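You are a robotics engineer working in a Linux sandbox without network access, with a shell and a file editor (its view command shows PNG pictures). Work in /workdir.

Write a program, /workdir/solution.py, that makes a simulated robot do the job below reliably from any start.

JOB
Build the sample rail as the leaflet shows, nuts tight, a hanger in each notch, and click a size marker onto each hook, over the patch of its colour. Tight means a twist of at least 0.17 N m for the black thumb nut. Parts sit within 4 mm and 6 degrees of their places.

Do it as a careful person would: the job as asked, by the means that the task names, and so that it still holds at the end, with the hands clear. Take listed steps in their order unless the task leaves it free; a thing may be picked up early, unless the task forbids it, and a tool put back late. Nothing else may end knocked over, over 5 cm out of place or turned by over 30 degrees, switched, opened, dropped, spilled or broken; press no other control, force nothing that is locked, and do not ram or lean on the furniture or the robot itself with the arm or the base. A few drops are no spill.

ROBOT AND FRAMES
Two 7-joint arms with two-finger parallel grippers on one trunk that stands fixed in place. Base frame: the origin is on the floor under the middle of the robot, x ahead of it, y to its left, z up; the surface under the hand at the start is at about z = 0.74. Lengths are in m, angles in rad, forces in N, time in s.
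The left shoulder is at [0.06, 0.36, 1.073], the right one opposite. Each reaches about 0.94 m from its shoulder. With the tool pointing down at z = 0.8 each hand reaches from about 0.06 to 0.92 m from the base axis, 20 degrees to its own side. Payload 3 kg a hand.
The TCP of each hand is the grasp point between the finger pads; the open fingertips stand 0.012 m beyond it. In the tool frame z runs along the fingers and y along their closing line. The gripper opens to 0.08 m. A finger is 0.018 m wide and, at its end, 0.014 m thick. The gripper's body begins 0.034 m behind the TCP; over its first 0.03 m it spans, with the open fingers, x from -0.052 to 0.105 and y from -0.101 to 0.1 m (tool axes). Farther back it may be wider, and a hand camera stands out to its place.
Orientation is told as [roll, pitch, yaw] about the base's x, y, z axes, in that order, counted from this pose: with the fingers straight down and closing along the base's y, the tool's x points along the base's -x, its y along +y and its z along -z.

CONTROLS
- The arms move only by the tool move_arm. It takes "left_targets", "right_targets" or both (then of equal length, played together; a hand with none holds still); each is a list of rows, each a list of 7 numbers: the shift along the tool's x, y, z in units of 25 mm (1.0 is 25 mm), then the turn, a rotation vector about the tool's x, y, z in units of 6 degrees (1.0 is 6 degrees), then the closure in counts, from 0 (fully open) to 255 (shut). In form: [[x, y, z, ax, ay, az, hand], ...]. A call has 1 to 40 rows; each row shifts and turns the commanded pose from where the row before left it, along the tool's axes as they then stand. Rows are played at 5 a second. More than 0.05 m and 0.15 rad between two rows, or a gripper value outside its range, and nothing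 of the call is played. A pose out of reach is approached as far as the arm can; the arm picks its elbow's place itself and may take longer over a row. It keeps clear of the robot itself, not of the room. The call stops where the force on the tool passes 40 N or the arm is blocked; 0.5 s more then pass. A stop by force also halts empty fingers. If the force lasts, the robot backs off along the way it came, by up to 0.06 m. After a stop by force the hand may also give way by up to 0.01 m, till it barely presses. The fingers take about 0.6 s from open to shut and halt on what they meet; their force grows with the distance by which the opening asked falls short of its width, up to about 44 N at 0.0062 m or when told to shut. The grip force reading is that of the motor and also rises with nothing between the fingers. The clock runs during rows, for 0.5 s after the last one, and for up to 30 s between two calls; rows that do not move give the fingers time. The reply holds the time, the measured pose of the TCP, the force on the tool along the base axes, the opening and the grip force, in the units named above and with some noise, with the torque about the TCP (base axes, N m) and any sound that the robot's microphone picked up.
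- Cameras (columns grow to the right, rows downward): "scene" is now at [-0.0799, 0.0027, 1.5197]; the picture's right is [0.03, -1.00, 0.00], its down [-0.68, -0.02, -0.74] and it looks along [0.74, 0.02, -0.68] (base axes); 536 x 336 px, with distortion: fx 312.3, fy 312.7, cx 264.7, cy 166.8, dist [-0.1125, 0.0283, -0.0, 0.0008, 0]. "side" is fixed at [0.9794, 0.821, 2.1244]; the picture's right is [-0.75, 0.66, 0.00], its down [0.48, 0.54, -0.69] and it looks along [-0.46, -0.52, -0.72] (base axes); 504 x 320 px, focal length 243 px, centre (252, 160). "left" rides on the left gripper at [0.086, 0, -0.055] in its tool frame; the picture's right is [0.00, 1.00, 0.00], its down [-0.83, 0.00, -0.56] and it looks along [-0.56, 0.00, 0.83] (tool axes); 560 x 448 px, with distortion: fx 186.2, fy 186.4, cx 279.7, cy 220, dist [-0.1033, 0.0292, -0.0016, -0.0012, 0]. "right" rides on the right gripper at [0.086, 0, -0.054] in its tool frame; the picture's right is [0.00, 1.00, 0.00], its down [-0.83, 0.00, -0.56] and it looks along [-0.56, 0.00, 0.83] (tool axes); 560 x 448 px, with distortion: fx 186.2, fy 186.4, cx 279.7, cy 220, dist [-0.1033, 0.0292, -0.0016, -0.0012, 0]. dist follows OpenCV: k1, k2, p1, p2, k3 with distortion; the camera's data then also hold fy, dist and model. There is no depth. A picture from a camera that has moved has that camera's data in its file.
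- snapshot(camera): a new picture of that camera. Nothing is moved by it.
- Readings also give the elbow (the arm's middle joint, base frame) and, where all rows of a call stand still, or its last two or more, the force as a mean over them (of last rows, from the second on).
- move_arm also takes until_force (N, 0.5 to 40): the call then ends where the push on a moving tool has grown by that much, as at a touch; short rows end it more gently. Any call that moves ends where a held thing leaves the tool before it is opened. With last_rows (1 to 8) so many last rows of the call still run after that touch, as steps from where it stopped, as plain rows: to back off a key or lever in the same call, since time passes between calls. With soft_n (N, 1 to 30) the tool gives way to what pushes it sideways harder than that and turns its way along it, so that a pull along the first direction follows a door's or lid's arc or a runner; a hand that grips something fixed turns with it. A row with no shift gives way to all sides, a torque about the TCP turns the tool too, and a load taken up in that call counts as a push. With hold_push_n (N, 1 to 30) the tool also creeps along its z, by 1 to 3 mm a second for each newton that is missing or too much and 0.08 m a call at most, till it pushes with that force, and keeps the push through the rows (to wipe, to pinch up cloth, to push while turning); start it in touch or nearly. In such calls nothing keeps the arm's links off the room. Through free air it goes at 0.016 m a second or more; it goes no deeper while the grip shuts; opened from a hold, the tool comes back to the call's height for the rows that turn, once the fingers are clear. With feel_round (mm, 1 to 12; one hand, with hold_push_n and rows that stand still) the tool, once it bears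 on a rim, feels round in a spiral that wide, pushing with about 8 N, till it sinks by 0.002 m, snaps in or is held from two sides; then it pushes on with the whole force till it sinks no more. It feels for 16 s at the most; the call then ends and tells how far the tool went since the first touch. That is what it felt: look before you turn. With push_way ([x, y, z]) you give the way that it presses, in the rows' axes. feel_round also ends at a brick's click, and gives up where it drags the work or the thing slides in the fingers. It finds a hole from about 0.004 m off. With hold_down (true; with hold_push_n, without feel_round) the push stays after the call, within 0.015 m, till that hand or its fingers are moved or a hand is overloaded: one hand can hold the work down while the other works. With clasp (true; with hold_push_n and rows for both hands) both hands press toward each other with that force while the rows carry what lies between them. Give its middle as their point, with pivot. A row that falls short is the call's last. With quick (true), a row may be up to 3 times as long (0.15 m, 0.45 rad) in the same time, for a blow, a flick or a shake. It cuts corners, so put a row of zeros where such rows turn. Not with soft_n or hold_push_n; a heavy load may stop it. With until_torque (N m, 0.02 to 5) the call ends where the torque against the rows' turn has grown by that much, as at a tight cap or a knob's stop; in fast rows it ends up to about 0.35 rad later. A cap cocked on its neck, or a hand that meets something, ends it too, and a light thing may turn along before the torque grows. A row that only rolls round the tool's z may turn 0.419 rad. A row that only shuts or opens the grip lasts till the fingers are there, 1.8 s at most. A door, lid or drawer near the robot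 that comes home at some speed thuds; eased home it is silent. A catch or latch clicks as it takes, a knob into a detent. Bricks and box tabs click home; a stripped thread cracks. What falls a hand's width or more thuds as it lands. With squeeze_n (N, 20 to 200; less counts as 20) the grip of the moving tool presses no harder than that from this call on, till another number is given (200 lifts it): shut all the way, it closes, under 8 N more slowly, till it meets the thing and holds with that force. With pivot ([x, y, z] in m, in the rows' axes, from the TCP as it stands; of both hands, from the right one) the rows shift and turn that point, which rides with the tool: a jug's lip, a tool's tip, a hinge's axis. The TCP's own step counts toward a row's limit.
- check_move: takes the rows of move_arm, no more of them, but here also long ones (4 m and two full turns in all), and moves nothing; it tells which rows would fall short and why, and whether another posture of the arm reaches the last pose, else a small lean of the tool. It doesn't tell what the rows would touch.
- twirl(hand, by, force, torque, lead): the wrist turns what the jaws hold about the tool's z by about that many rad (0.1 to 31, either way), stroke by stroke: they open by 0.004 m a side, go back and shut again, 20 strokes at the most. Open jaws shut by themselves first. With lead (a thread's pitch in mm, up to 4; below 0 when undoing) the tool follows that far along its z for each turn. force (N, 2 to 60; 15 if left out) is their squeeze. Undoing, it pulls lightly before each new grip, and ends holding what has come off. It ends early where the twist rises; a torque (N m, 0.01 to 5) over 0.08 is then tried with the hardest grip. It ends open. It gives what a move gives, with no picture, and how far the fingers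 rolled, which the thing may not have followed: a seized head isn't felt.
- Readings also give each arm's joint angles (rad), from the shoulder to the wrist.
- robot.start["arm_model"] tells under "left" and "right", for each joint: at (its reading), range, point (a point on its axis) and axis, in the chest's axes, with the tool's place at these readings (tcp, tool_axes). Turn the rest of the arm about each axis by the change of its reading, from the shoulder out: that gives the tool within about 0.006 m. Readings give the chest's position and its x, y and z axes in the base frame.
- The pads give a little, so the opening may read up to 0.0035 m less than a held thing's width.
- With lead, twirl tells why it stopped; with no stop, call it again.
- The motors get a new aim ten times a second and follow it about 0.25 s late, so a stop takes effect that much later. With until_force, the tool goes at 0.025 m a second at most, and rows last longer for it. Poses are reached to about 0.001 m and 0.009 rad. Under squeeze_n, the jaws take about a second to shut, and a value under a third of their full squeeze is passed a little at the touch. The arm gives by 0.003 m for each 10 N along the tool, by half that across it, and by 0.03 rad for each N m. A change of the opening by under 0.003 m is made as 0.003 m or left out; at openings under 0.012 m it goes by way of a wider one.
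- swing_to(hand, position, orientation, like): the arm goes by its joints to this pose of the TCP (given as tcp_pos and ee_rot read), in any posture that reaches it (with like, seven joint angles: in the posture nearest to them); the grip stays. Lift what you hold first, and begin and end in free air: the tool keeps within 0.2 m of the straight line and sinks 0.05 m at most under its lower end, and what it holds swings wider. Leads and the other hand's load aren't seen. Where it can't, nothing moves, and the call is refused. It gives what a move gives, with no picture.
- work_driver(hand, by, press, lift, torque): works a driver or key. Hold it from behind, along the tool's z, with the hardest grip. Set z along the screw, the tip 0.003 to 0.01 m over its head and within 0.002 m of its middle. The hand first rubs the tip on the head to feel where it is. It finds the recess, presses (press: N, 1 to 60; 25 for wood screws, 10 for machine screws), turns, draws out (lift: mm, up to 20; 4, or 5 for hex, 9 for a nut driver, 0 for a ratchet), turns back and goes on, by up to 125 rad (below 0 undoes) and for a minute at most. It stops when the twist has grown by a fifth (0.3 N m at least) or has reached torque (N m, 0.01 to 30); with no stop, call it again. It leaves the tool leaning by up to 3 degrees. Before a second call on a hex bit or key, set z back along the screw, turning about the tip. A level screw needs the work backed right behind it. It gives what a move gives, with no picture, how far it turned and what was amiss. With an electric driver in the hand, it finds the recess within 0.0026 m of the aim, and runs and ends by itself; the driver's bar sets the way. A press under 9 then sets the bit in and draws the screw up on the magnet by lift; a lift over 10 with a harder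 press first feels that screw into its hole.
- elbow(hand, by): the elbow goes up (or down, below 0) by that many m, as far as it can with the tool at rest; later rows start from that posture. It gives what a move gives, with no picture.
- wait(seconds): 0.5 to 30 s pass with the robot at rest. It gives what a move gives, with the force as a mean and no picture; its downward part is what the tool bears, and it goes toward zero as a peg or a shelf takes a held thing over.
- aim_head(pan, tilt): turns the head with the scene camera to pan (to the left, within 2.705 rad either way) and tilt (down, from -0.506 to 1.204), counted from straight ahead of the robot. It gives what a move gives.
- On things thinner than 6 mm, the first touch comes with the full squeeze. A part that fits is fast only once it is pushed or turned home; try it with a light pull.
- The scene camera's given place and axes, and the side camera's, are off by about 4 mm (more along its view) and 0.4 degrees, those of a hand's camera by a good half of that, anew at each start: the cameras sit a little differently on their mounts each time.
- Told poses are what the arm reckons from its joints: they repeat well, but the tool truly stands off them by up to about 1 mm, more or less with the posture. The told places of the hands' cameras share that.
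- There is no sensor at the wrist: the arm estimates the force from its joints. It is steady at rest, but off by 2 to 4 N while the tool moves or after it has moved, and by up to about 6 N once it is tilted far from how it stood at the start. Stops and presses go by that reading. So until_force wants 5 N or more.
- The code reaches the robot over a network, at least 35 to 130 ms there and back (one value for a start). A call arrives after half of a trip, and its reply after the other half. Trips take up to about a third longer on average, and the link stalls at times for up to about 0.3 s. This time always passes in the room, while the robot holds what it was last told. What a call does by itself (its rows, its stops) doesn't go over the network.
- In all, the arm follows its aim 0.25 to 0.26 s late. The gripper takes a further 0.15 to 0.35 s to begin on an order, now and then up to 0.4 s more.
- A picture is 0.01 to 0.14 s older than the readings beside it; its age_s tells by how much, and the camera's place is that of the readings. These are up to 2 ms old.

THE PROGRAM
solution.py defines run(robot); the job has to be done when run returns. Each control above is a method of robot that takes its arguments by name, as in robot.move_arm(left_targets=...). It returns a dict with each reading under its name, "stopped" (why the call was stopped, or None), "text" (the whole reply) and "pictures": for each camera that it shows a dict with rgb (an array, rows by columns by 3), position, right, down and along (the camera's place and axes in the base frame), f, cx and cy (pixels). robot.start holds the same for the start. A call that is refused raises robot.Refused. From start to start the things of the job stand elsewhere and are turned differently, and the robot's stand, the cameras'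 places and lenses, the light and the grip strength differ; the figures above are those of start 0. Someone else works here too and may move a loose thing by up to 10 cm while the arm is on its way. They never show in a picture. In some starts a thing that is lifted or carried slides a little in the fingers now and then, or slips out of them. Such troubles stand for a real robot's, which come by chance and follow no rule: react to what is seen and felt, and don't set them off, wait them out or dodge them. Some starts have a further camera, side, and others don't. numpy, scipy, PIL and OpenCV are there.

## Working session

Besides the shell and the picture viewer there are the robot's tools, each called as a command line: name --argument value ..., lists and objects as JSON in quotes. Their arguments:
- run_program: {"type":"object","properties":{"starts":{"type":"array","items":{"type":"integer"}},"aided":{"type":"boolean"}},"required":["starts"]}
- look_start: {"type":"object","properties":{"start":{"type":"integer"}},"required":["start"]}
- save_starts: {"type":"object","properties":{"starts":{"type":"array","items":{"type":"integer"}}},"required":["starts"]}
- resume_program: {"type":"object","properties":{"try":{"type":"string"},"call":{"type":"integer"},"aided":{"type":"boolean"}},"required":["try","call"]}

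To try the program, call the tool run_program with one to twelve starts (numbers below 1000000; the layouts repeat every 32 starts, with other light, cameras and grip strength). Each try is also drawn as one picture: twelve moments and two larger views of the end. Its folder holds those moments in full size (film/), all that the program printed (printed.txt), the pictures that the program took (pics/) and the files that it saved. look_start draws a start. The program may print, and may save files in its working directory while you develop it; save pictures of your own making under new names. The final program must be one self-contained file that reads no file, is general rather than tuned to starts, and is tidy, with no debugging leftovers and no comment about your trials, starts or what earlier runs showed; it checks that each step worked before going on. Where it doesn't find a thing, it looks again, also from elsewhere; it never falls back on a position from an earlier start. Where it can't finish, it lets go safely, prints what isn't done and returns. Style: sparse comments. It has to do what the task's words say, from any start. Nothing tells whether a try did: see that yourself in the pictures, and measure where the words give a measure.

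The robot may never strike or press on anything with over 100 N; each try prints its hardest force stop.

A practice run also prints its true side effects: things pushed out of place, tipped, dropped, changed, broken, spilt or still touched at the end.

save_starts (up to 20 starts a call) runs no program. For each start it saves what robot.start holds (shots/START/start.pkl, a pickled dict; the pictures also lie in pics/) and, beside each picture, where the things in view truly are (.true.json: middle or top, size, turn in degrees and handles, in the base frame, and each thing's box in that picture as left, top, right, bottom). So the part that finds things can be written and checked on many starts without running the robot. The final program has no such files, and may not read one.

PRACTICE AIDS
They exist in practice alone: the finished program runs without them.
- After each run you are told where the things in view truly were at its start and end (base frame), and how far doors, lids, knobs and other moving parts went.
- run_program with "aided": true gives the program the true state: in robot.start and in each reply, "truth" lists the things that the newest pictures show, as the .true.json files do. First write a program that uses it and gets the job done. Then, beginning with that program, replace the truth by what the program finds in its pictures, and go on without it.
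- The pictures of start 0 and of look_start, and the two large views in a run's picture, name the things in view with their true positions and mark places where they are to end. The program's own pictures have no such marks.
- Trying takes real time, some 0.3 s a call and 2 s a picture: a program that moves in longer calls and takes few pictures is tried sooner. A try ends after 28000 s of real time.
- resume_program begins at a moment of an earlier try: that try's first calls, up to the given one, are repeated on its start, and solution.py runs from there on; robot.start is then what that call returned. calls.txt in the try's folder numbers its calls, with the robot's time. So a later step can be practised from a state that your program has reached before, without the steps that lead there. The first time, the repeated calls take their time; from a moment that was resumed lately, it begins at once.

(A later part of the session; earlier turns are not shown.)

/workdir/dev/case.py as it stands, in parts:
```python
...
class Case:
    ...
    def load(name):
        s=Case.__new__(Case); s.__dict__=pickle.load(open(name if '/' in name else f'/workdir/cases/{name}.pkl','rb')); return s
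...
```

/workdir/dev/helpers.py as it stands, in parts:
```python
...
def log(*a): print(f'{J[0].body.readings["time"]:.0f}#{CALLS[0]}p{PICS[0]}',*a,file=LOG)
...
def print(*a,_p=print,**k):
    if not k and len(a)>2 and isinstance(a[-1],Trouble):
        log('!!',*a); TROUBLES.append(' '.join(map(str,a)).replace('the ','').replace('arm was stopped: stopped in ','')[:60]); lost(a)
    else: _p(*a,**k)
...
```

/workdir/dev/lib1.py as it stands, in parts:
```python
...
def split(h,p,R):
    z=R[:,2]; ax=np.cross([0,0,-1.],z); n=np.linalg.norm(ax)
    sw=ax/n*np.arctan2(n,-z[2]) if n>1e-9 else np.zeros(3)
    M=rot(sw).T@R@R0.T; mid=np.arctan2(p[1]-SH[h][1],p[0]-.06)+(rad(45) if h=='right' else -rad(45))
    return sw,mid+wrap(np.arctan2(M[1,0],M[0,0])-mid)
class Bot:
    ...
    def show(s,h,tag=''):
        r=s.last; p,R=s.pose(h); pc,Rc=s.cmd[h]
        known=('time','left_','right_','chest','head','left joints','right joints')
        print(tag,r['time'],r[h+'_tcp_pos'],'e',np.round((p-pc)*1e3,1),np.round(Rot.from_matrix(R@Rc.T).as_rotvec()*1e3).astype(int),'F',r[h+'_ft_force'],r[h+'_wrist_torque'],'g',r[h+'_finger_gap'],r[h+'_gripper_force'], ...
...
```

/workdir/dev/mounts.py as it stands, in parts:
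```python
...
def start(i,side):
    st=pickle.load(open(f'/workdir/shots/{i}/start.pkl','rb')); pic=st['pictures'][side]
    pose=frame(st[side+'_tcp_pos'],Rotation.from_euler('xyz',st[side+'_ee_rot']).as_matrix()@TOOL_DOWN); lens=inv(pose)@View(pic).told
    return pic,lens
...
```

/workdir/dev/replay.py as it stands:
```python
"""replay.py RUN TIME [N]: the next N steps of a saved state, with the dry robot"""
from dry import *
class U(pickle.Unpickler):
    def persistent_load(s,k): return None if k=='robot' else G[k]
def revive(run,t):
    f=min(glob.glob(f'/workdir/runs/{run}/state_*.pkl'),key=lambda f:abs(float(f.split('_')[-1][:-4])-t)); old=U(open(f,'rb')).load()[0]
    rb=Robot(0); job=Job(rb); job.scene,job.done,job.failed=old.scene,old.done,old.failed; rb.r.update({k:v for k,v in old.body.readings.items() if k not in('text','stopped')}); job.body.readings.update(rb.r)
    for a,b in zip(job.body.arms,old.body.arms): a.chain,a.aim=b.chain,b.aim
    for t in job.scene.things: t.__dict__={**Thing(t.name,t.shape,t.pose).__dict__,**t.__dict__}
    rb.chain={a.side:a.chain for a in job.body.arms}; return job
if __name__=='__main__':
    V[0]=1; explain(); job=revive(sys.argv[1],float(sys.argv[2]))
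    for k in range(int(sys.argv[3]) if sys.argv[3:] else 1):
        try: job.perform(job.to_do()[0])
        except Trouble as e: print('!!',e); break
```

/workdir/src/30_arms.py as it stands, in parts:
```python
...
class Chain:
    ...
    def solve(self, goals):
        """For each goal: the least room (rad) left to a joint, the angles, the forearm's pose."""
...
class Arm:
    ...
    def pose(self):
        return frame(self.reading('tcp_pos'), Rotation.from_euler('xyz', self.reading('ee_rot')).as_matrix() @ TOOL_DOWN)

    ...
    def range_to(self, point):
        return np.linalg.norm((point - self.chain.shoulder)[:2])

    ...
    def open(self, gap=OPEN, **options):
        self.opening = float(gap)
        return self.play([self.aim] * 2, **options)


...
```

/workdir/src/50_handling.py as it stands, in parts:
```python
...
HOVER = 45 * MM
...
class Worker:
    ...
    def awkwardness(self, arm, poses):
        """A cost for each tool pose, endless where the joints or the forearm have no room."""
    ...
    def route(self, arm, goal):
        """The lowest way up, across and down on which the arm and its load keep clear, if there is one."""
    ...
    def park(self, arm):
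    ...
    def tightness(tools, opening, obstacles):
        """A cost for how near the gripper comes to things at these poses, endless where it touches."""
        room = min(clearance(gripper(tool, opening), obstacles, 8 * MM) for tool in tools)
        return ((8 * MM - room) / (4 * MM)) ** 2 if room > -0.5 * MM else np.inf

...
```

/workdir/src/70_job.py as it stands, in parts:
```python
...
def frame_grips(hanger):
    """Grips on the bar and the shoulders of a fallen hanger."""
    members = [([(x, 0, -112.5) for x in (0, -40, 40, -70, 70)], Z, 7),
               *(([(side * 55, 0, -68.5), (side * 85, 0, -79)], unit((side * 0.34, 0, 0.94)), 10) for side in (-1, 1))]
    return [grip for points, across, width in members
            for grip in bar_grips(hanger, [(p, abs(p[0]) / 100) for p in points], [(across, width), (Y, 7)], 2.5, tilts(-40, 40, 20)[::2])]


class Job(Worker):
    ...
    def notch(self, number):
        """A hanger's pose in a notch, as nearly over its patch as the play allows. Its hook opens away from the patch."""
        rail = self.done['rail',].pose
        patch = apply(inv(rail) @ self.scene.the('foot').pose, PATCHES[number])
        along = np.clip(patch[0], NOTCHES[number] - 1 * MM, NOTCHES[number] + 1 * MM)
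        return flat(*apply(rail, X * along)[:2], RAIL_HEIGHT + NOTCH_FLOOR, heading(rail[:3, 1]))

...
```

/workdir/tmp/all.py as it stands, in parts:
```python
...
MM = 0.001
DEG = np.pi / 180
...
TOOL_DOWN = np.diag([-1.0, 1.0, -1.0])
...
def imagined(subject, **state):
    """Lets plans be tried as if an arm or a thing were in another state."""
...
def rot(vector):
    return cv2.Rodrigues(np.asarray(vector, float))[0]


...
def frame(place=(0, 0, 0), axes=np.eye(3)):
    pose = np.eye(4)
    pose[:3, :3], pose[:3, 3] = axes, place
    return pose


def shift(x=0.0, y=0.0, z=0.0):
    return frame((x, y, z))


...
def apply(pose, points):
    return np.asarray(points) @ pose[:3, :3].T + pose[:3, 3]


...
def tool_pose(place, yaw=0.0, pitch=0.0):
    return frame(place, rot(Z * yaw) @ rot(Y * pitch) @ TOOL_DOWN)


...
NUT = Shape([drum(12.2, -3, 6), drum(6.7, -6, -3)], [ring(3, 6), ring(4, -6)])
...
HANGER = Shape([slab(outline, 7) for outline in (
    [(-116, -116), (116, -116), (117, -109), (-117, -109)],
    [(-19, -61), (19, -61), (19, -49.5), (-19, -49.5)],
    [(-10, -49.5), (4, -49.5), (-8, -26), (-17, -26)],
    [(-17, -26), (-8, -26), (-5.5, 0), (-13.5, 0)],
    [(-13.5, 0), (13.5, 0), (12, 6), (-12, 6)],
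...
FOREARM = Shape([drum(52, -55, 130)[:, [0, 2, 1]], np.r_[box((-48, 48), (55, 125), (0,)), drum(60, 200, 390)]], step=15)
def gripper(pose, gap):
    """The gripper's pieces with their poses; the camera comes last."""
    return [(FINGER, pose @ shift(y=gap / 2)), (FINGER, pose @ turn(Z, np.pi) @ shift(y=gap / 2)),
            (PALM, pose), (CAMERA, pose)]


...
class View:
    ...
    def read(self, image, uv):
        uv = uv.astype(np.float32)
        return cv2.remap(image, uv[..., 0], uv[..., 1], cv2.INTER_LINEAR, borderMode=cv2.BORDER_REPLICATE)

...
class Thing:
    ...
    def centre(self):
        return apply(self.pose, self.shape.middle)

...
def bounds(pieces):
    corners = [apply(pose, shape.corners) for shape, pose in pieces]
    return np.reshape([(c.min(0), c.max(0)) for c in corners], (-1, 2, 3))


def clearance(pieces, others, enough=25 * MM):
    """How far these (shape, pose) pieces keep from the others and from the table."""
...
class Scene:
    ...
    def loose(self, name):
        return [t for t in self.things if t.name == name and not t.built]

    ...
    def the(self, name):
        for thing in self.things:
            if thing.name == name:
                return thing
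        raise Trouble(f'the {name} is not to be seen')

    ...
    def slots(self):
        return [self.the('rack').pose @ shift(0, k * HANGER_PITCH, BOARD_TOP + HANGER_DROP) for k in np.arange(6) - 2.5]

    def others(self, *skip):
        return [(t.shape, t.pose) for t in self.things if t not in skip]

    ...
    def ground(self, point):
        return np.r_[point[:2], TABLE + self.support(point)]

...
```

View /workdir/tmp/a.png

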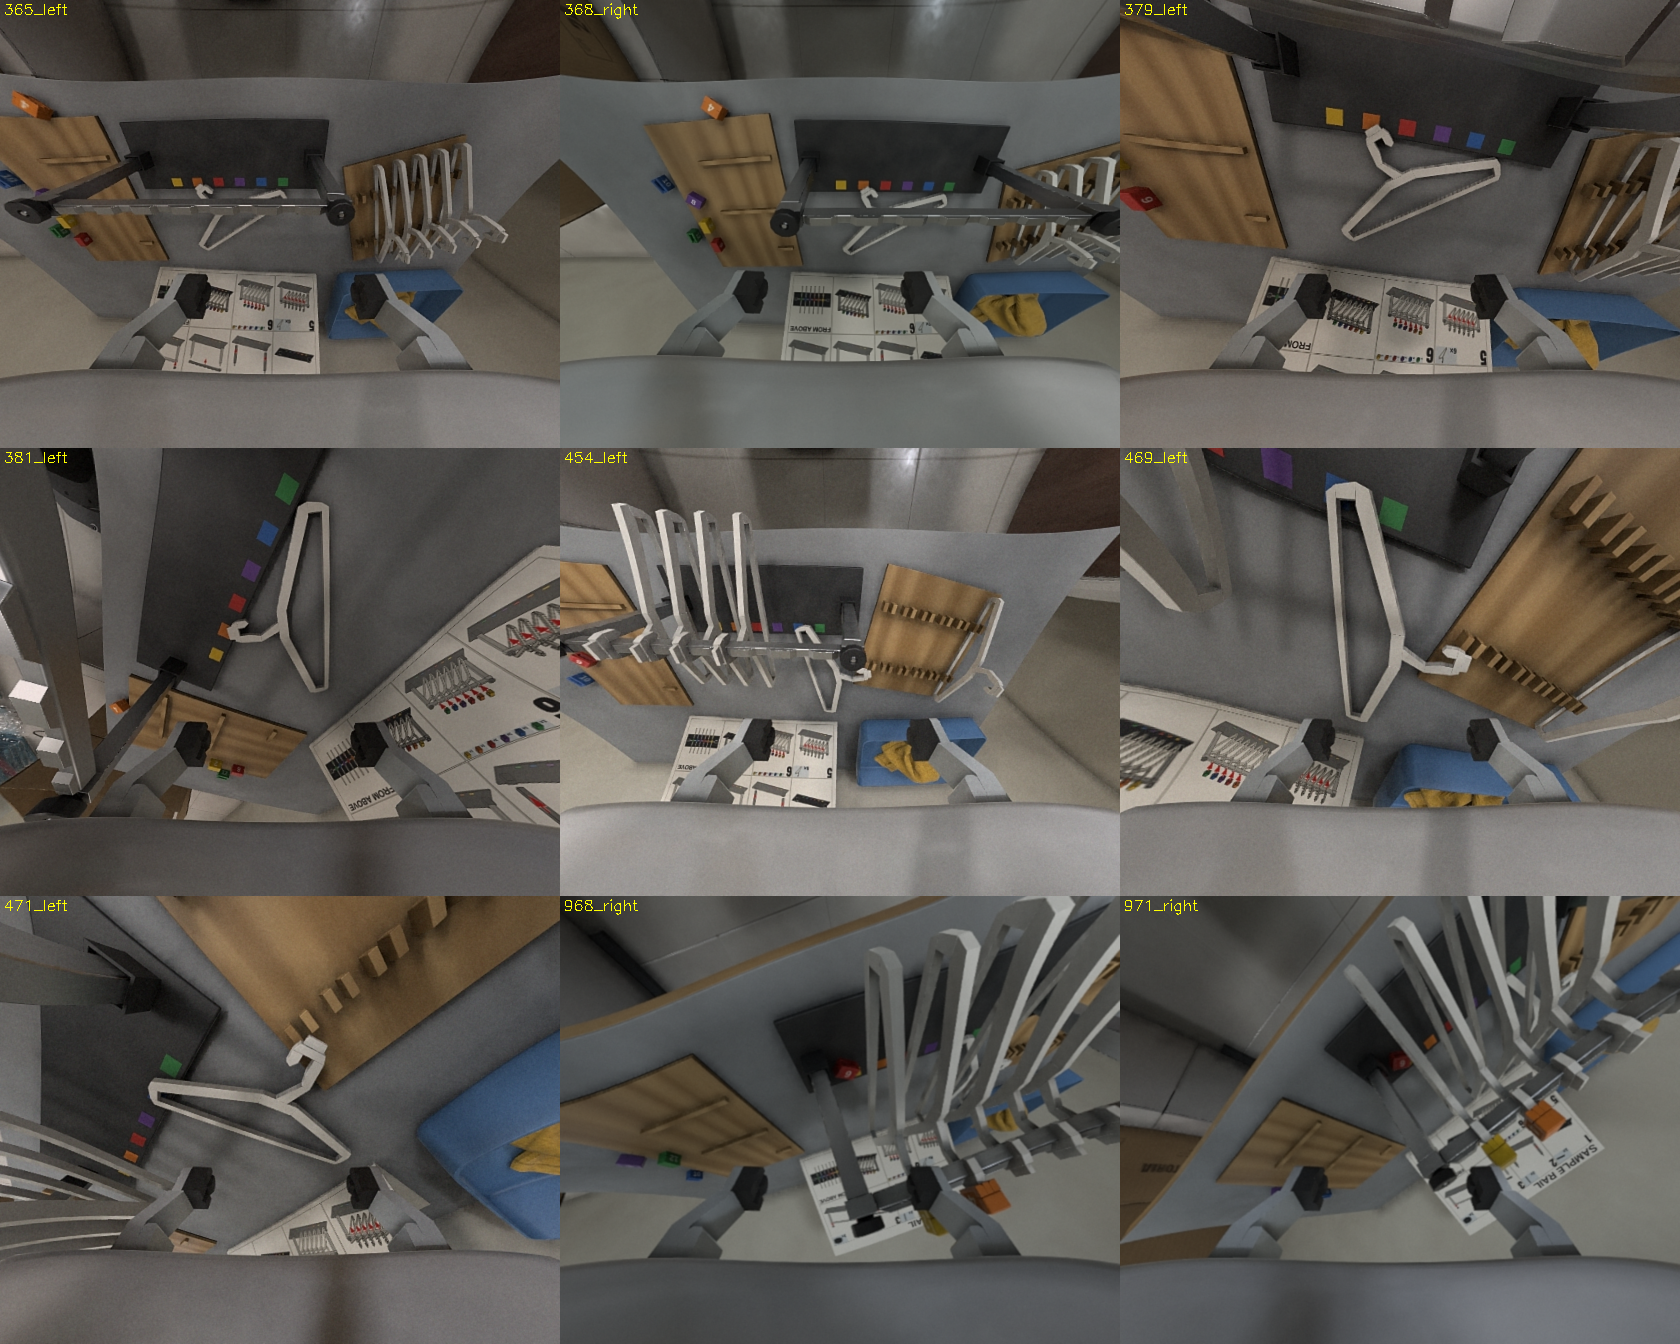

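```bash
cd /workdir/dev && cat > why2.py <<'E'
from replay import *
def why2(job,h,grips):
    S=job.scene
    for arm in job.body.arms:
        C=collections.Counter(); 
        room,q,F=arm.chain.solve([g.pose for g in grips]); room2,_,F2=arm.chain.solve([g.pose@shift(z=-HOVER) for g in grips])
        for g,r,r2,f in zip(grips,room,room2,F):
            if not g.fits: C['self']+=1; continue
            c=min((clearance(gripper(g.pose,g.opening),[(t.shape,t.pose)]),t.name) for t in S.things if t is not h)
            if c[0]<-.0005: C['table' if clearance(gripper(g.pose,g.opening),[(NUT,shift(z=3))])<=c[0] else c[1]]+=1; continue
            if min(r,r2)<.04: C['reach']+=1; continue
            c=min((clearance([(FOREARM,f)],[(t.shape,t.pose)]),t.name) for t in S.things if t is not h)
            if c[0]<.012: C['fore '+c[1]]+=1; continue
            if job.tightness([g.pose@shift(z=-b) for b in(.012,.026,HOVER)],g.opening,S.others(h))==np.inf: C['backing']+=1; continue
            with imagined(arm,opening=g.opening): w=job.route(arm,g.pose@shift(z=-HOVER))
            C['ok' if w else 'no way']+=1
        print(arm.side,dict(C))
if __name__=='__main__':
  for run,t in(('038_start429',1010),('038_start430',1140),('037_start335',1980)):
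    job=revive(run,t); S=job.scene; h=[x for x in S.loose('hanger') if not x.stands][0]; print(run,show(h.pose),h.centre.round(3),S.the('leaflet').pose[:3,3].round(3),S.the('foot').pose[:3,3].round(3))
    for a in job.body.arms: job.park(a)
    why2(job,h,frame_grips(h))
E
python why2.py; cat ../src/60_foot.py; cat mc.py
```

```text
038_start429 [724.  -23.1 753.5] [-86.8  -0.5 125.8] [0.766 0.007 0.751] [0.962 0.008 0.741] [0.662 0.027 0.74 ]
left {'self': 8, 'fore rail': 13, 'reach': 50, 'foot': 11, 'fore nut': 2, 'table': 2, 'rail': 3, 'post': 1}
right {'self': 8, 'reach': 64, 'foot': 11, 'table': 2, 'rail': 3, 'fore rail': 1, 'post': 1}
038_start430 [798.1 168.5 767.9] [  79.5   -1.8 -169.4] [0.807 0.119 0.759] [ 0.972 -0.099  0.741] [ 0.653 -0.017  0.74 ]
left {'self': 10, 'reach': 27, 'hanger': 30, 'table': 7, 'rail': 2, 'clutter': 8, 'leaflet': 1, 'fore rail': 2, 'nut': 1, 'fore hanger': 2}
right {'self': 10, 'reach': 31, 'hanger': 30, 'table': 7, 'rail': 2, 'clutter': 8, 'leaflet': 1, 'nut': 1}
037_start335 [731.2  93.8 750.2] [-88.   -0.1 133.7] [0.768 0.129 0.748] [0.955 0.044 0.742] [0.66  0.067 0.74 ]
left {'self': 8, 'fore rail': 2, 'hanger': 38, 'reach': 16, 'rack': 1, 'fore post': 4, 'post': 13, 'fore hanger': 1, 'table': 2, 'leaflet': 1, 'foot': 4}
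right {'self': 8, 'reach': 23, 'hanger': 38, 'rack': 1, 'post': 13, 'table': 2, 'leaflet': 1, 'foot': 4}


# ---------------------------------------------------------------- walking the foot into reach

HEEL = FOOT.half[0]
SWEEPS = [(end, way * 6 * MM * drive, way * 3.5 * DEG * (not drive)) for end in (-1, 1) for drive in (0, 1) for way in (-1, 1)]


def walked(place, spin, end, drive, angle):
    """The foot's middle and direction (complex numbers) once one end has pushed it or swung it about the other."""
    turned = spin * np.exp(1j * angle)
    return place + drive * spin + end * HEEL * (turned - spin), turned


class Floorplan:
    """Where the foot may go, and how well each place suits the building."""

    def __init__(self, scene, arms):
        self.front, self.grid = scene.front, Grid((0.3, -0.8), (1.3, 0.8), 3 * MM)
        self.left, self.right = (arm.chain.shoulder[:2] @ [1, 1j] for arm in arms)
        points = np.concatenate([apply(pose, shape.points) for shape, pose in scene.others(scene.the('foot'))])
        self.low_room, self.high_room = (self.room(points[chosen]) for chosen in (points[:, 2] < 0.795, points[:, 2] > 0.795))
        palms = [t.centre + np.outer(np.linspace(-0.1, 0.1, 30), np.cross(Z, t.pose[:3, 0]))
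                 for t in scene.loose('hanger') + scene.loose('rail')]
        self.pick_room = self.room(np.concatenate(palms or [np.zeros((1, 3))]))
        rim = FOOT.points[FOOT.points[:, 2] < 1 * MM][:, :2] @ [1, 1j]
        self.rim = np.r_[rim[::8], FOOT.corners[FOOT.corners[:, 2] == 0][:, :2] @ [1, 1j]]

    def cells(self, places):
        return tuple(np.clip(((part - low) / self.grid.cell + 0.5).astype(int), 0, size - 1)
                     for part, low, size in zip((places.real, places.imag), self.grid.low, self.grid.shape))

    def room(self, points):
        free = np.ones(self.grid.shape, bool)
        free[self.cells(points[:, :2] @ [1, 1j])] = False
        return np.float32(ndimage.distance_transform_edt(free) * self.grid.cell)

    def margin(self, place, spin):
        return np.min([self.low_room[self.cells(place + spin * point)] for point in self.rim], axis=0)

    def flaws(self, place, spin):
        """The foot is to stand across the table, with every notch in reach of both arms and room to thread hangers;
        best with the patches at the back, so that this room lies over the table."""
        leftward = spin * np.sign(spin.imag)
        near, far = place + leftward * NOTCHES[-1], place - leftward * NOTCHES[-1]
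        sockets = [place + end * leftward * SOCKET_X for end in (1, -1)]
        stretch = [np.abs(near - self.right) - 0.025, np.abs(far - 0.035j * spin - self.left), np.abs(sockets[0] - self.right) - 0.045]
        crowding = [2 * (self.front + HEEL * np.abs(spin.real) + FOOT.half[1] * np.abs(spin.imag) - place.real),
                    *(0.06 - self.pick_room[self.cells(socket)] for socket in sockets),
                    *(0.05 - self.high_room[self.cells(near - 1j * spin * d)] for d in (-0.12, 0.1, 0.17, 0.24)),
                    0.4 * (self.front + 0.13 - place.real)]
        return ((np.maximum(np.subtract(stretch, 0.77), 0) / (18 * MM)) ** 2).sum(0) \
            + ((np.maximum(crowding, 0) / (12 * MM)) ** 2).sum(0) + (np.angle(leftward / 1j) / (12 * DEG)) ** 2 \
            + 14 * (spin.imag < 0)

    def allowed(self, place, spin, end):
        """How far along each row of poses a hand can take the foot by this end."""
        socket, heel = place + end * SOCKET_X * spin, place - end * HEEL * spin
        margin = self.margin(place, spin)
        free = ((np.minimum(np.abs(socket - self.left), np.abs(socket - self.right)) < 0.81)
                & (margin >= np.minimum(margin[:, :1], 9 * MM)) & (self.high_room[self.cells(socket)] > 0.06)
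                & (place.real > self.front + 0.05) & (heel.real - FOOT.half[1] * np.abs(spin.imag) > self.front + 8 * MM))
        palms = [np.min([self.high_room[self.cells(socket + way * spin * d)] for d in (-0.085, -0.045, 0.045, 0.085)], axis=0) > 0.035
                 for way in (1, 1j)]
        return np.any([np.cumprod(free & palm, axis=1) for palm in palms], axis=0)

    def plan(self, pose):
        """The moves (end, drive, angle) to the place that is best for its number of moves, and that place's flaws."""
        place, spin = np.array([pose[:2, 3] @ [1, 1j]]), np.array([pose[:2, 0] @ [1, 1j]])
        paths, seen, counts = [[]], np.zeros(0, complex), np.arange(27)
        best = (self.flaws(place, spin)[0], [])
        for depth in range(1, 17):
            if depth >= best[0] + len(best[1]) or not paths:
                break
            found = []
            for k, (end, drive, angle) in enumerate(SWEEPS):
                p, s = walked(place[:, None], spin[:, None], end, drive * counts, angle * counts)
                parent, count = np.nonzero(self.allowed(p, s, end))
                found.append((p[parent, count], s[parent, count], parent, count, np.full(len(count), k)))
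            p, s, parent, count, sweep = (np.concatenate(part) for part in zip(*found))
            flaws = self.flaws(p, s)
            order = np.argsort(flaws)
            keys = (np.round(p / (10 * MM)) + 1000 * np.round(np.angle(s) / (5 * DEG)))[order]
            first = np.sort(np.unique(keys, return_index=True)[1])
            first = first[~np.isin(keys[first], seen) | (first == 0)][:2500]
            seen, kept = np.r_[seen, keys[first]], order[first]
            place, spin = p[kept], s[kept]
            paths = [paths[parent[i]] + [np.multiply(SWEEPS[sweep[i]], (1, count[i], count[i]))] for i in kept]
            if paths and flaws[kept[0]] + depth < best[0] + len(best[1]):
                best = (flaws[kept[0]], paths[0])
        return best[1], best[0]


def foot_way(pose, end, drive, angle):
    """The foot's poses along a move."""
    shares = np.linspace(0, 1, 2 + int(abs(drive) / (15 * MM) + abs(angle) / (3 * DEG)))
    return [pose @ shift(x=share * drive - end * HEEL) @ turn(Z, share * angle) @ shift(x=end * HEEL) for share in shares]
"""mc.py RUN TIME SEEDS...: fallen hangers in a saved state"""
from replay import *
def drop(S,h,rng):
    others=S.others(h)
    for _ in range(999):
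        xy=np.array([rng.uniform(S.front+.06,.86),rng.uniform(.0,.55)]); A=flat(0,0,0,rng.uniform(0,7))@turn(X,rng.choice([-1,1])*np.pi/2); best=None
        for a,b in itertools.product([0,*rng.uniform(-15,15,6)],[0,*rng.uniform(-50,50,8)]):
            p=shift(*xy)@resting(HANGER,A@turn(Z,0)@turn(X,b*DEG)@turn(Z,a*DEG),0.0)
            for z in np.arange(0,.032,.002):
                if clearance([(HANGER,shift(z=z+1e-4)@p)],others,.001)>=0:
                    c=apply(shift(z=z)@p,HANGER_CORE.mean(0))[2]
                    if best is None or c<best[0]: best=(c,shift(z=z)@p)
                    break
            if best and best[0]<TABLE+.005: break
        if best: return best[1]
if __name__=='__main__':
  V[0]='v' in sys.argv; explain() if V[0] else 0
  for seed in [int(a) for a in sys.argv[3:] if a!='v']:
    job=revive(sys.argv[1],float(sys.argv[2])); S=job.scene; rng=np.random.default_rng(seed); N.clear(); job.failed=[]
    if not any(t.name=='pegs' for t in S.things): S.things.append(Thing('pegs',PEGS,S.the('rack').pose))
    h=min(S.loose('hanger'),key=lambda t:t.centre[1]); h.pose=drop(S,h,rng); job.fetch=lambda *a:(h,job.body.nearer_arm(h.centre)); d=f'{np.round(h.centre*1e3)} yaw{heading(h.pose[:3,0])/DEG:.0f} tilt{np.arccos(h.pose[2,2])/DEG:.0f}'; t0=time.process_time()
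    for a in job.body.arms: job.park(a)
    G0=[]; old=job.grasp; job.grasp=lambda arm,g,*a:(G0.append(f'{arm.side[0]}{np.round(g.point*1e3)}{np.round(g.axis,1)}t{g.tilt/DEG:.0f}'),old(arm,g,*a))
    try: job.perform(job.to_do()[0]); r='ok'
    except Trouble as e: r=f'!! {e}'
    print(seed,d,r,*G0,f'cpu{time.process_time()-t0:.0f}',LOG[:1],flush=True); LOG.clear()
```

```bash
cd /workdir/dev && cat > why3.py <<'E'
from replay import *
def feas(job,h,p,tilts=range(-30,61,10),opening=.02,depth=0):
    S=job.scene; O=S.others(h); out=[]
    opts=[(y,t) for y in range(0,360,15) for t in tilts]
    T=[tool_pose(p+Z*(12*MM*np.cos(t*DEG)+10*MM*abs(np.sin(t*DEG))-depth),y*DEG,t*DEG) for y,t in opts]
    k=[i for i,t in enumerate(T) if all(clearance(gripper(t@shift(z=-b),opening),O,.002)>-.0005 for b in(0,.02,.045))]
    for arm in job.body.arms:
        if not k: break
        a=job.awkwardness(arm,[T[i]@shift(z=-b) for i in k for b in(0,.045)]).reshape(-1,2).max(1)
        out+=[(arm.side[0],*opts[i]) for i,c in zip(k,a) if c<np.inf]
    return len(k),out
if __name__=='__main__':
  for run,t in(('038_start429',1010),('038_start430',1140),('037_start335',1980)):
    job=revive(run,t); S=job.scene; h=[x for x in S.loose('hanger') if not x.stands][0]; print(run,show(h.pose),h.centre.round(3))
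    for a in job.body.arms: job.park(a)
    for q in [(-116,-101),(-80,-112),(0,-112),(80,-112),(116,-101),(-55,-68),(55,-68),(-8,-38),(0,3)]:
        p=apply(h.pose,np.array([q[0],0,q[1]])*MM); n,o=feas(job,h,p,depth=.0025); D=collections.defaultdict(list)
        for s,y,t in o: D[s,y].append(t)
        print(q,(p*1e3).round(),n,len(o),' '.join(f'{s}{y}:{min(v)}..{max(v)}' for (s,y),v in D.items())[:260])
E
python why3.py
```

```text
038_start429 [724.  -23.1 753.5] [-86.8  -0.5 125.8] [0.766 0.007 0.751]
(-116, -101) [874. -58. 747.] 170 0 
(-80, -112) [861. -22. 747.] 192 0 
(0, -112) [815.  42. 747.] 199 0 
(80, -112) [768. 107. 748.] 118 6 l45:20..20 l60:30..30 l75:40..50 l225:-20..-20 l240:-30..-30
(116, -101) [738. 130. 749.] 37 4 l0:20..20 l15:20..20 l180:-20..-20 l195:-20..-20
(-55, -68) [811. -28. 749.] 197 0 
(55, -68) [747.  61. 750.] 91 0 
(-8, -38) [759.  -7. 751.] 120 0 
(0, 3) [722. -25. 754.] 62 1 r150:50..50
038_start430 [798.1 168.5 767.9] [  79.5   -1.8 -169.4] [0.807 0.119 0.759]
(-116, -101) [930.  92. 746.] 23 0 
(-80, -112) [896.  75. 745.] 78 0 
(0, -112) [818.  60. 747.] 102 1 l90:50..50
(80, -112) [739.  45. 750.] 4 0 
(116, -101) [702.  49. 753.] 0 0 
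(-55, -68) [864. 113. 754.] 95 1 l120:50..50
(55, -68) [756.  93. 757.] 31 7 l30:20..20 l45:20..20 l60:30..40 l210:-20..-20 l225:-20..-20 l240:-30..-30
(-8, -38) [813. 133. 761.] 184 18 l60:10..10 l75:10..40 l90:10..50 l105:40..40 l240:-10..-10 l255:-30..-10 l270:-30..-10
(0, 3) [798. 171. 768.] 199 40 l0:10..10 l15:10..10 l30:10..10 l45:10..10 l60:10..20 l75:10..50 l90:10..50 l105:20..50 l120:40..60 l150:-10..-10 l180:-10..-10 l195:-10..-10 l210:-10..-10 l225:-10..-10 l240:-20..-10 l255:-30..-10 l270:-30..-10 l285:-30..-20 l315:10..10 l330:10..10
037_start335 [731.2  93.8 750.2] [-88.   -0.1 133.7] [0.768 0.129 0.748]
(-116, -101) [884.  80. 747.] 58 0 
(-80, -112) [867. 113. 746.] 90 0 
(0, -112) [812. 171. 746.] 105 15 l75:20..40 l90:20..50 l105:50..50 l225:-10..-10 l240:-10..-10 l255:-30..-10 l270:-30..-20
(80, -112) [757. 229. 746.] 102 24 l0:20..20 l15:20..20 l30:20..20 l45:20..30 l60:20..40 l75:20..50 l90:30..30 l165:-20..-20 l180:-20..-20 l195:-20..-20 l210:-20..-20 l225:-30..-20 l240:-30..-20 l255:-30..-20 l345:20..20
(116, -101) [724. 247. 747.] 51 21 l0:20..20 l15:30..30 l30:30..30 l45:20..40 l60:20..30 l75:30..30 l90:30..40 l180:-20..-20 l195:-30..-20 l210:-30..-20 l225:-30..-20 l240:-30..-20 l270:-30..-30
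(-55, -68) [818. 101. 748.] 45 4 l90:30..50 l270:-30..-30
(55, -68) [742. 181. 748.] 21 10 l30:20..20 l45:20..30 l60:30..50 l210:-20..-20 l225:-30..-20 l240:-30..-30
(-8, -38) [764. 114. 749.] 15 2 l60:40..40 l75:50..50
(0, 3) [729.  92. 750.] 0 0 
```

```bash
cd /workdir && cat > tmp/dr.py <<'E'
import re,glob,numpy as np
n=0; picks=dict(m=0,h=0)
for f in sorted(glob.glob('runs/0[123]*/log.txt')):
    L=open(f).read().split('\n'); foot=None
    picks['m']+=sum(' press 19' in l for l in L); picks['h']+=sum('== hanger' in l for l in L)
    for i,l in enumerate(L):
        m=re.search(r'refit 2 \S+ +rail \[([^\]]*)\]',l)
        if m: foot=np.array(eval(m[1]))
        if 'DROP' in l and re.search('DROP (hanger|yellow|orange|red|purple|blue|green)',l):
            m=re.findall(r'\[([^\[\]]*)\]',l); a,b=np.array(eval(m[0])),np.array(eval(m[2]))
            if np.linalg.norm((a-b)[:2])<40: continue
            name=l.split('DROP ')[1].split()[0]; forced=any('forced' in x for x in L[max(0,i-3):i])
            s=next((x for x in L[i:] if 'survey' in x),''); seen=re.findall(name[:4]+r'\[([^\]]*)\]',s); seen=[eval(x) for x in seen if name!='hanger' or eval(x)[2]<805]
            t=l.split('truth')[1]; t=[q[0] for q in eval(t)]
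            print(f[5:17],'F' if forced else ' ',name,'at',(b-foot*[1,1,0]).round(),'truth',[(np.array(q)-foot*[1,1,0]).round().tolist() for q in t],'seen',[(np.array(q)-foot*[1,1,0]).round().tolist() for q in seen])
print(picks)
E
python tmp/dr.py
```

```text
020_start180   hanger at [  88.  196. 1098.] truth [[57, 207, 752]] seen []
020_start182   hanger at [ 76. 201. 951.] truth [] seen []
020_start190   red at [ 25. -76. 993.] truth [[20, -62, 757]] seen [[20, -64, 754]]
021_start192 F hanger at [122. -28. 949.] truth [[105, 53, 749]] seen [[107, 51, 749]]
021_start193 F hanger at [ 104.  183. 1099.] truth [[102, 151, 752]] seen [[102, 152, 753]]
021_start193 F hanger at [  88.   -6. 1100.] truth [[126, -38, 747], [102, 151, 752]] seen [[127, -37, 749], [102, 152, 753]]
021_start203 F hanger at [  87.  -46. 1102.] truth [[116, -61, 747]] seen [[116, -61, 751]]
021_start205 F hanger at [114. 236. 947.] truth [[156, 214, 755]] seen [[156, 215, 756]]
021_start205 F hanger at [ 85. -21. 948.] truth [[134, -75, 747]] seen [[135, -73, 750]]
021_start205 F hanger at [  92.  162. 1070.] truth [[55, 171, 772], [132, -75, 747]] seen [[133, -73, 750], [56, 172, 773]]
021_start206 F hanger at [  74.  135. 1098.] truth [[-9, 176, 808]] seen []
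021_start207 F hanger at [129. 283. 979.] truth [] seen []
021_start207 F hanger at [ 81. 167. 980.] truth [[74, 144, 758]] seen [[75, 145, 757]]
021_start210 F hanger at [  85.  -61. 1098.] truth [[85, -93, 751]] seen [[84, -91, 750]]
021_start210   hanger at [  76.  224. 1099.] truth [[27, 199, 753], [85, -93, 751]] seen [[28, 200, 751], [84, -90, 752]]
021_start211 F hanger at [  91.   69. 1099.] truth [[49, 79, 755]] seen [[50, 79, 754]]
021_start211 F hanger at [  95.  273. 1098.] truth [[65, 354, 793]] seen [[65, 353, 793]]
021_start211 F hanger at [  89.  184. 1100.] truth [[50, 100, 756]] seen [[50, 101, 757]]
021_start215 F hanger at [  75.  -72. 1099.] truth [[91, -113, 750]] seen [[91, -112, 752]]
021_start215 F hanger at [  76.  109. 1099.] truth [[44, 171, 767]] seen [[44, 171, 769]]
021_start216 F hanger at [  93.   93. 1099.] truth [[56, 86, 755]] seen [[58, 88, 757]]
021_start216 F hanger at [ 106.  334. 1099.] truth [[147, 302, 769]] seen [[148, 304, 771]]
022_start227 F green at [ -2. 101. 975.] truth [] seen []
022_start229 F yellow at [  13. -101.  974.] truth [[285, -28, 748]] seen [[284, -28, 748]]
022_start250 F hanger at [  81.  168. 1099.] truth [[75, 176, 757]] seen [[76, 177, 757]]
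022_start250 F hanger at [  88.  182. 1098.] truth [[21, 204, 752]] seen [[23, 204, 753]]
022_start250 F yellow at [  35. -409.  790.] truth [[68, -412, 756]] seen [[70, -408, 759]]
022_start250 F purple at [ -19. -381.  791.] truth [[4, -390, 756]] seen [[5, -390, 757]]
022_start252 F red at [  92. -409.  811.] truth [[105, -400, 756]] seen [[107, -399, 757]]
022_start253 F red at [  3. -19. 950.] truth [[2, -19, 941]] seen [[161, -403, 760]]
037_start328   hanger at [  84.  193. 1069.] truth [[56, 180, 768]] seen [[57, 181, 768]]
037_start330 F blue at [  55. -173.  993.] truth [] seen [[115, -294, 759]]
037_start335   hanger at [ 55. 136. 846.] truth [[101, 164, 756]] seen [[99, 165, 757]]
037_start335 F hanger at [ 89.  97. 978.] truth [[107, 62, 747]] seen [[107, 62, 748]]
037_start335 F hanger at [ 110.  222. 1069.] truth [[78, 258, 775], [107, 63, 747]] seen [[79, 258, 774], [107, 63, 748]]
037_start335 F red at [ 20. -59. 993.] truth [[61, -135, 759]] seen [[58, -140, 762]]
037_start340 F blue at [  6.  61. 974.] truth [] seen [[4, 60, 942]]
037_start342 F hanger at [  79.  177. 1070.] truth [[57, 135, 756]] seen [[58, 136, 756]]
037_start342 F purple at [  54. -238.  993.] truth [[44, -344, 758]] seen [[43, -344, 758]]
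037_start345   blue at [ 12. -99. 993.] truth [] seen [[-21, -202, 762]]
037_start347 F hanger at [ 82.  38. 977.] truth [[72, 115, 751]] seen [[73, 114, 752]]
037_start350 F yellow at [ -1. -99. 949.] truth [[-1, -99, 941]] seen [[115, -384, 760]]
037_start350 F orange at [  26. -266.  996.] truth [[-52, -314, 756]] seen [[-53, -313, 757]]
037_start350 F green at [ 10.  11. 993.] truth [] seen [[255, -59, 754]]
038_start423   yellow at [  46. -209.  957.] truth [] seen [[79.0, -362.0, 756.0]]
038_start425   purple at [  46. -123.  993.] truth [] seen [[71.0, -175.0, 756.0]]
038_start429   hanger at [ 96.  -8. 949.] truth [] seen [[102.0, -21.0, 751.0]]
038_start430   hanger at [ 88.  67. 979.] truth [] seen [[152.0, 137.0, 759.0]]
038_start430   red at [ 14. -56. 992.] truth [] seen [[15.0, -123.0, 757.0]]
{'m': 284, 'h': 438}
```

```bash
cd /workdir/dev && cat > fmap.py <<'E'
from replay import *
job=revive('038_start429',2100); S=job.scene
print(job.body.arms[0].chain.low,job.body.arms[0].chain.high,pickle.load(open('/workdir/shots/0/start.pkl','rb'))['arm_model']['left']['range'])
for a in job.body.arms: job.park(a)
H=sorted([t for t in S.things if t.name=='hanger' and t.built],key=lambda t:t.centre[1]); k=int(sys.argv[1]); top=float(sys.argv[2])*MM
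S.things=[t for t in S.things if t.name!='hanger']+[Thing('hanger',HANGER,job.notch(j),True) for j in range(k)]+[Thing('hanger',HANGER,p) for p in S.slots[k+1:]]
O=S.others(); A=[]
for lean in(0,15,28,40,50,60,70):
  for d in range(0,360,30 if lean else 360):
    for s in range(0,360,30):
        T=frame(axes=rot(Z*d*DEG)@rot(Y*lean*DEG)@rot(Z*s*DEG)@TOOL_DOWN); c=np.concatenate([apply(p,sh.corners) for sh,p in gripper(T,0)[:2]]); low=c[c[:,2]<c[:,2].min()+1e-4].mean(0)
        T=frame(-low)@T
        if bounds(gripper(T,0))[:,0,2].min()>-top+.002: A.append(T)
print(len(A)); R=job.done['rail',].centre
for x in range(260,-141,-20):
    row=''
    for y in range(240,-241,-20):
        p=S.ground(R+np.array([x,y,0])*MM)+Z*top; T=[frame(p)@a for a in A]; T=[t for t in T if clearance(gripper(t,0),O,.003)>.002]; n=0
        for arm in job.body.arms:
            if T and arm.range_to(p)<.92:
                r,q,F=arm.chain.solve(T); n+=sum(clearance([(FOREARM,f)],O,.013)>.012 for a,f in zip(r,F) if a>.04)
        row+=f'{min(n,99):3d}' if n else '  .'
    print(f'{x:5d}',row,flush=True)
E
(timeout 560 python fmap.py 0 7 > ../tmp/f0.txt &  timeout 560 python fmap.py 3 7 > ../tmp/f3.txt; wait); cat ../tmp/f0.txt ../tmp/f3.txt
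```

```text
[-2.8623 -1.7279 -2.8623  0.5    -2.3    -0.35   -3.6477] [2.8623 1.7279 2.8623 3.0369 2.3    3.1241 2.0769] [[-2.86234, 2.86234], [-1.72788, 1.72788], [-2.86234, 2.86234], [0.10472, 3.03687], [-2.86234, 2.86234], [-0.57596, 3.12414], [-3.64774, 2.07694]]
372
  260   .  .  .  .  .  .  .  .  .  .  .  .  .  .  .  .  .  .  .  .  .  .  .  .  .
  240   .  .  .  .  .  .  .  .  .  .  .  .  .  .  .  .  .  .  .  .  .  .  2  3  4
  220   .  .  .  .  3  .  .  .  .  .  .  .  .  .  .  .  .  .  .  .  2  2 12 14 16
  200   .  1  5  5  3  .  .  .  .  .  .  .  .  .  .  .  .  .  .  1  3  7 19  6  .
  180   1  .  6  8 11  9 11  3  2  .  .  .  .  .  .  .  .  .  .  1  3 10 33  7 15
  160   .  4 10 21 26 23 22 24 18  7  .  .  .  .  .  .  3  5  8  8 19 23 41 49 53
  140   . 10 21 31 31 30 22 16 10  4  .  .  .  .  .  .  1  5  9 15 21 23 54 71 84
  120   3  5 10 30 34 34 36 26 20 13  6  .  .  .  .  .  2  3 12 21 31 38 72 85 99
  100   .  2  4 15 14 12 18 20 20 18  9  9  .  .  .  3  4 11 17 13 10 20  .  1  .
   80   .  1  4 11 13 13  7  8  8  4  3  .  .  .  .  .  .  2  3 11 11 14  . 52 70
   60   . 12  7  3  .  .  .  .  .  .  .  .  .  .  .  .  .  .  .  .  .  1  . 99 99
   40  17 28  4  2  6  5  7  5  5  7  8 19 19 18 12  5  .  3  6 12 18  1  8 99 99
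   20  25 40  6  2  .  .  .  6  7 11 15 20 18 12 11  8 14  6  2  .  .  1 15 99 99
    0   6 27 18  .  .  .  . 17 22 22 24 48 51 44 21 19 20 17  .  .  .  . 15 12  .
  -20  72 59 28  3  .  .  . 29 29 37 40 59 60 59 37 31 30 32  3  .  .  . 17 56 80
  -40  99 99 89 15 24 21 38 60 76 79 94 99 99 99 95 81 75 61 45 19 21  5 39 99 99
  -60  99 99 99 36 99 99 99 99 99 99 99 99 99 99 99 99 99 99 99 99 99 20 63 99 99
  -80  99 99 99 99 99 99 99 99 99 99 99 99 99 99 99 99 99 99 99 99 99 99 99 68 93
 -100  99 99 99 99 99 99 99 99 99 99 99 99 99 99 99 99 99 99 99 99 99 99 99 99 99
 -120  99 99 99 99 99 99 99 99 99 99 99 99 99 99 99 99 99 99 99 99 99 99 99 99 99
 -140  99 99 99 99 99 99 99 99 99 99 99 99 99 99 99 99 99 99 99 99 99 99 99 99 99
[-2.8623 -1.7279 -2.8623  0.5    -2.3    -0.35   -3.6477] [2.8623 1.7279 2.8623 3.0369 2.3    3.1241 2.0769] [[-2.86234, 2.86234], [-1.72788, 1.72788], [-2.86234, 2.86234], [0.10472, 3.03687], [-2.86234, 2.86234], [-0.57596, 3.12414], [-3.64774, 2.07694]]
372
  260   .  .  .  .  .  .  .  .  .  .  .  .  .  .  .  .  .  .  .  .  .  .  .  .  .
  240   .  .  .  .  .  .  .  .  .  .  .  .  .  .  .  .  .  .  .  .  .  .  2  3  4
  220   .  .  .  .  3  .  .  .  .  .  .  .  .  .  .  .  .  .  .  .  2  2 12 14 16
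  200   4  4  6  5  3  .  .  .  .  .  .  .  .  .  .  .  .  .  .  .  3  7 19  6  .
  180  14 14 17 14 15 11 11  3  2  .  .  .  .  .  .  .  .  .  .  .  3 10 33  7 15
  160  34 30 29 29 30 27 23 25 19  7  .  .  .  .  .  .  .  2  7  5 15 20 39 49 53
  140  10 59 55 43 35 31 23 17  6  1  .  .  .  .  .  .  .  2  2  6 13 17 45 69 84
  120  81 41 41 46 40 36 37 27 17  6  3  .  .  .  .  .  .  1  3  6 15 25 53 76 99
  100  55 21 35 29 15 12 18 20  7  7  3  2  .  .  .  .  .  .  .  2  6 13  .  1  .
   80   .  7 27 21 17 14  8  8  6  1  2  .  .  .  .  .  .  .  1  2  5  8  . 47 62
   60  43 79 31  3  .  .  .  .  .  .  .  .  .  .  .  .  .  .  .  .  .  1  . 99 99
   40  99 99 23  5  9  6  7  5  2  .  .  .  .  .  .  .  .  .  .  1  8  1  5 99 99
   20  99 99 24  2  .  .  .  3  2  .  .  .  .  .  .  .  .  .  .  .  .  1 12 99 99
    0  29 54 35  1  .  .  .  3  .  .  .  .  .  .  .  .  .  .  .  .  .  . 15 12  .
  -20  99 92 52  3  .  .  .  5  .  .  2  .  2  .  .  .  .  .  .  .  .  . 15 55 79
  -40  99 99 99 15 23 20 30 33  4  .  .  .  .  .  .  .  .  .  .  1  3  1 27 99 99
  -60  99 99 99 38 99 99 99 97 31 16  8  2  2  2  .  .  .  .  .  1 12  3 27 99 99
  -80  99 99 99 99 99 99 99 99 72 48 28  8  2  .  .  .  .  .  1  4 13 47 64 57 91
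 -100  99 99 99 99 99 99 99 99 99 99 67 27  9  7  1  1  1  3  4  9 33 75 99 99 99
 -120  99 99 99 99 99 99 99 99 99 99 99 45 21 11  4  4  3 12 17 33 87 99 99 99 99
 -140  99 99 99 99 99 99 99 99 99 99 99 99 46 23 14  9 14 19 45 93 99 99 99 99 99
```

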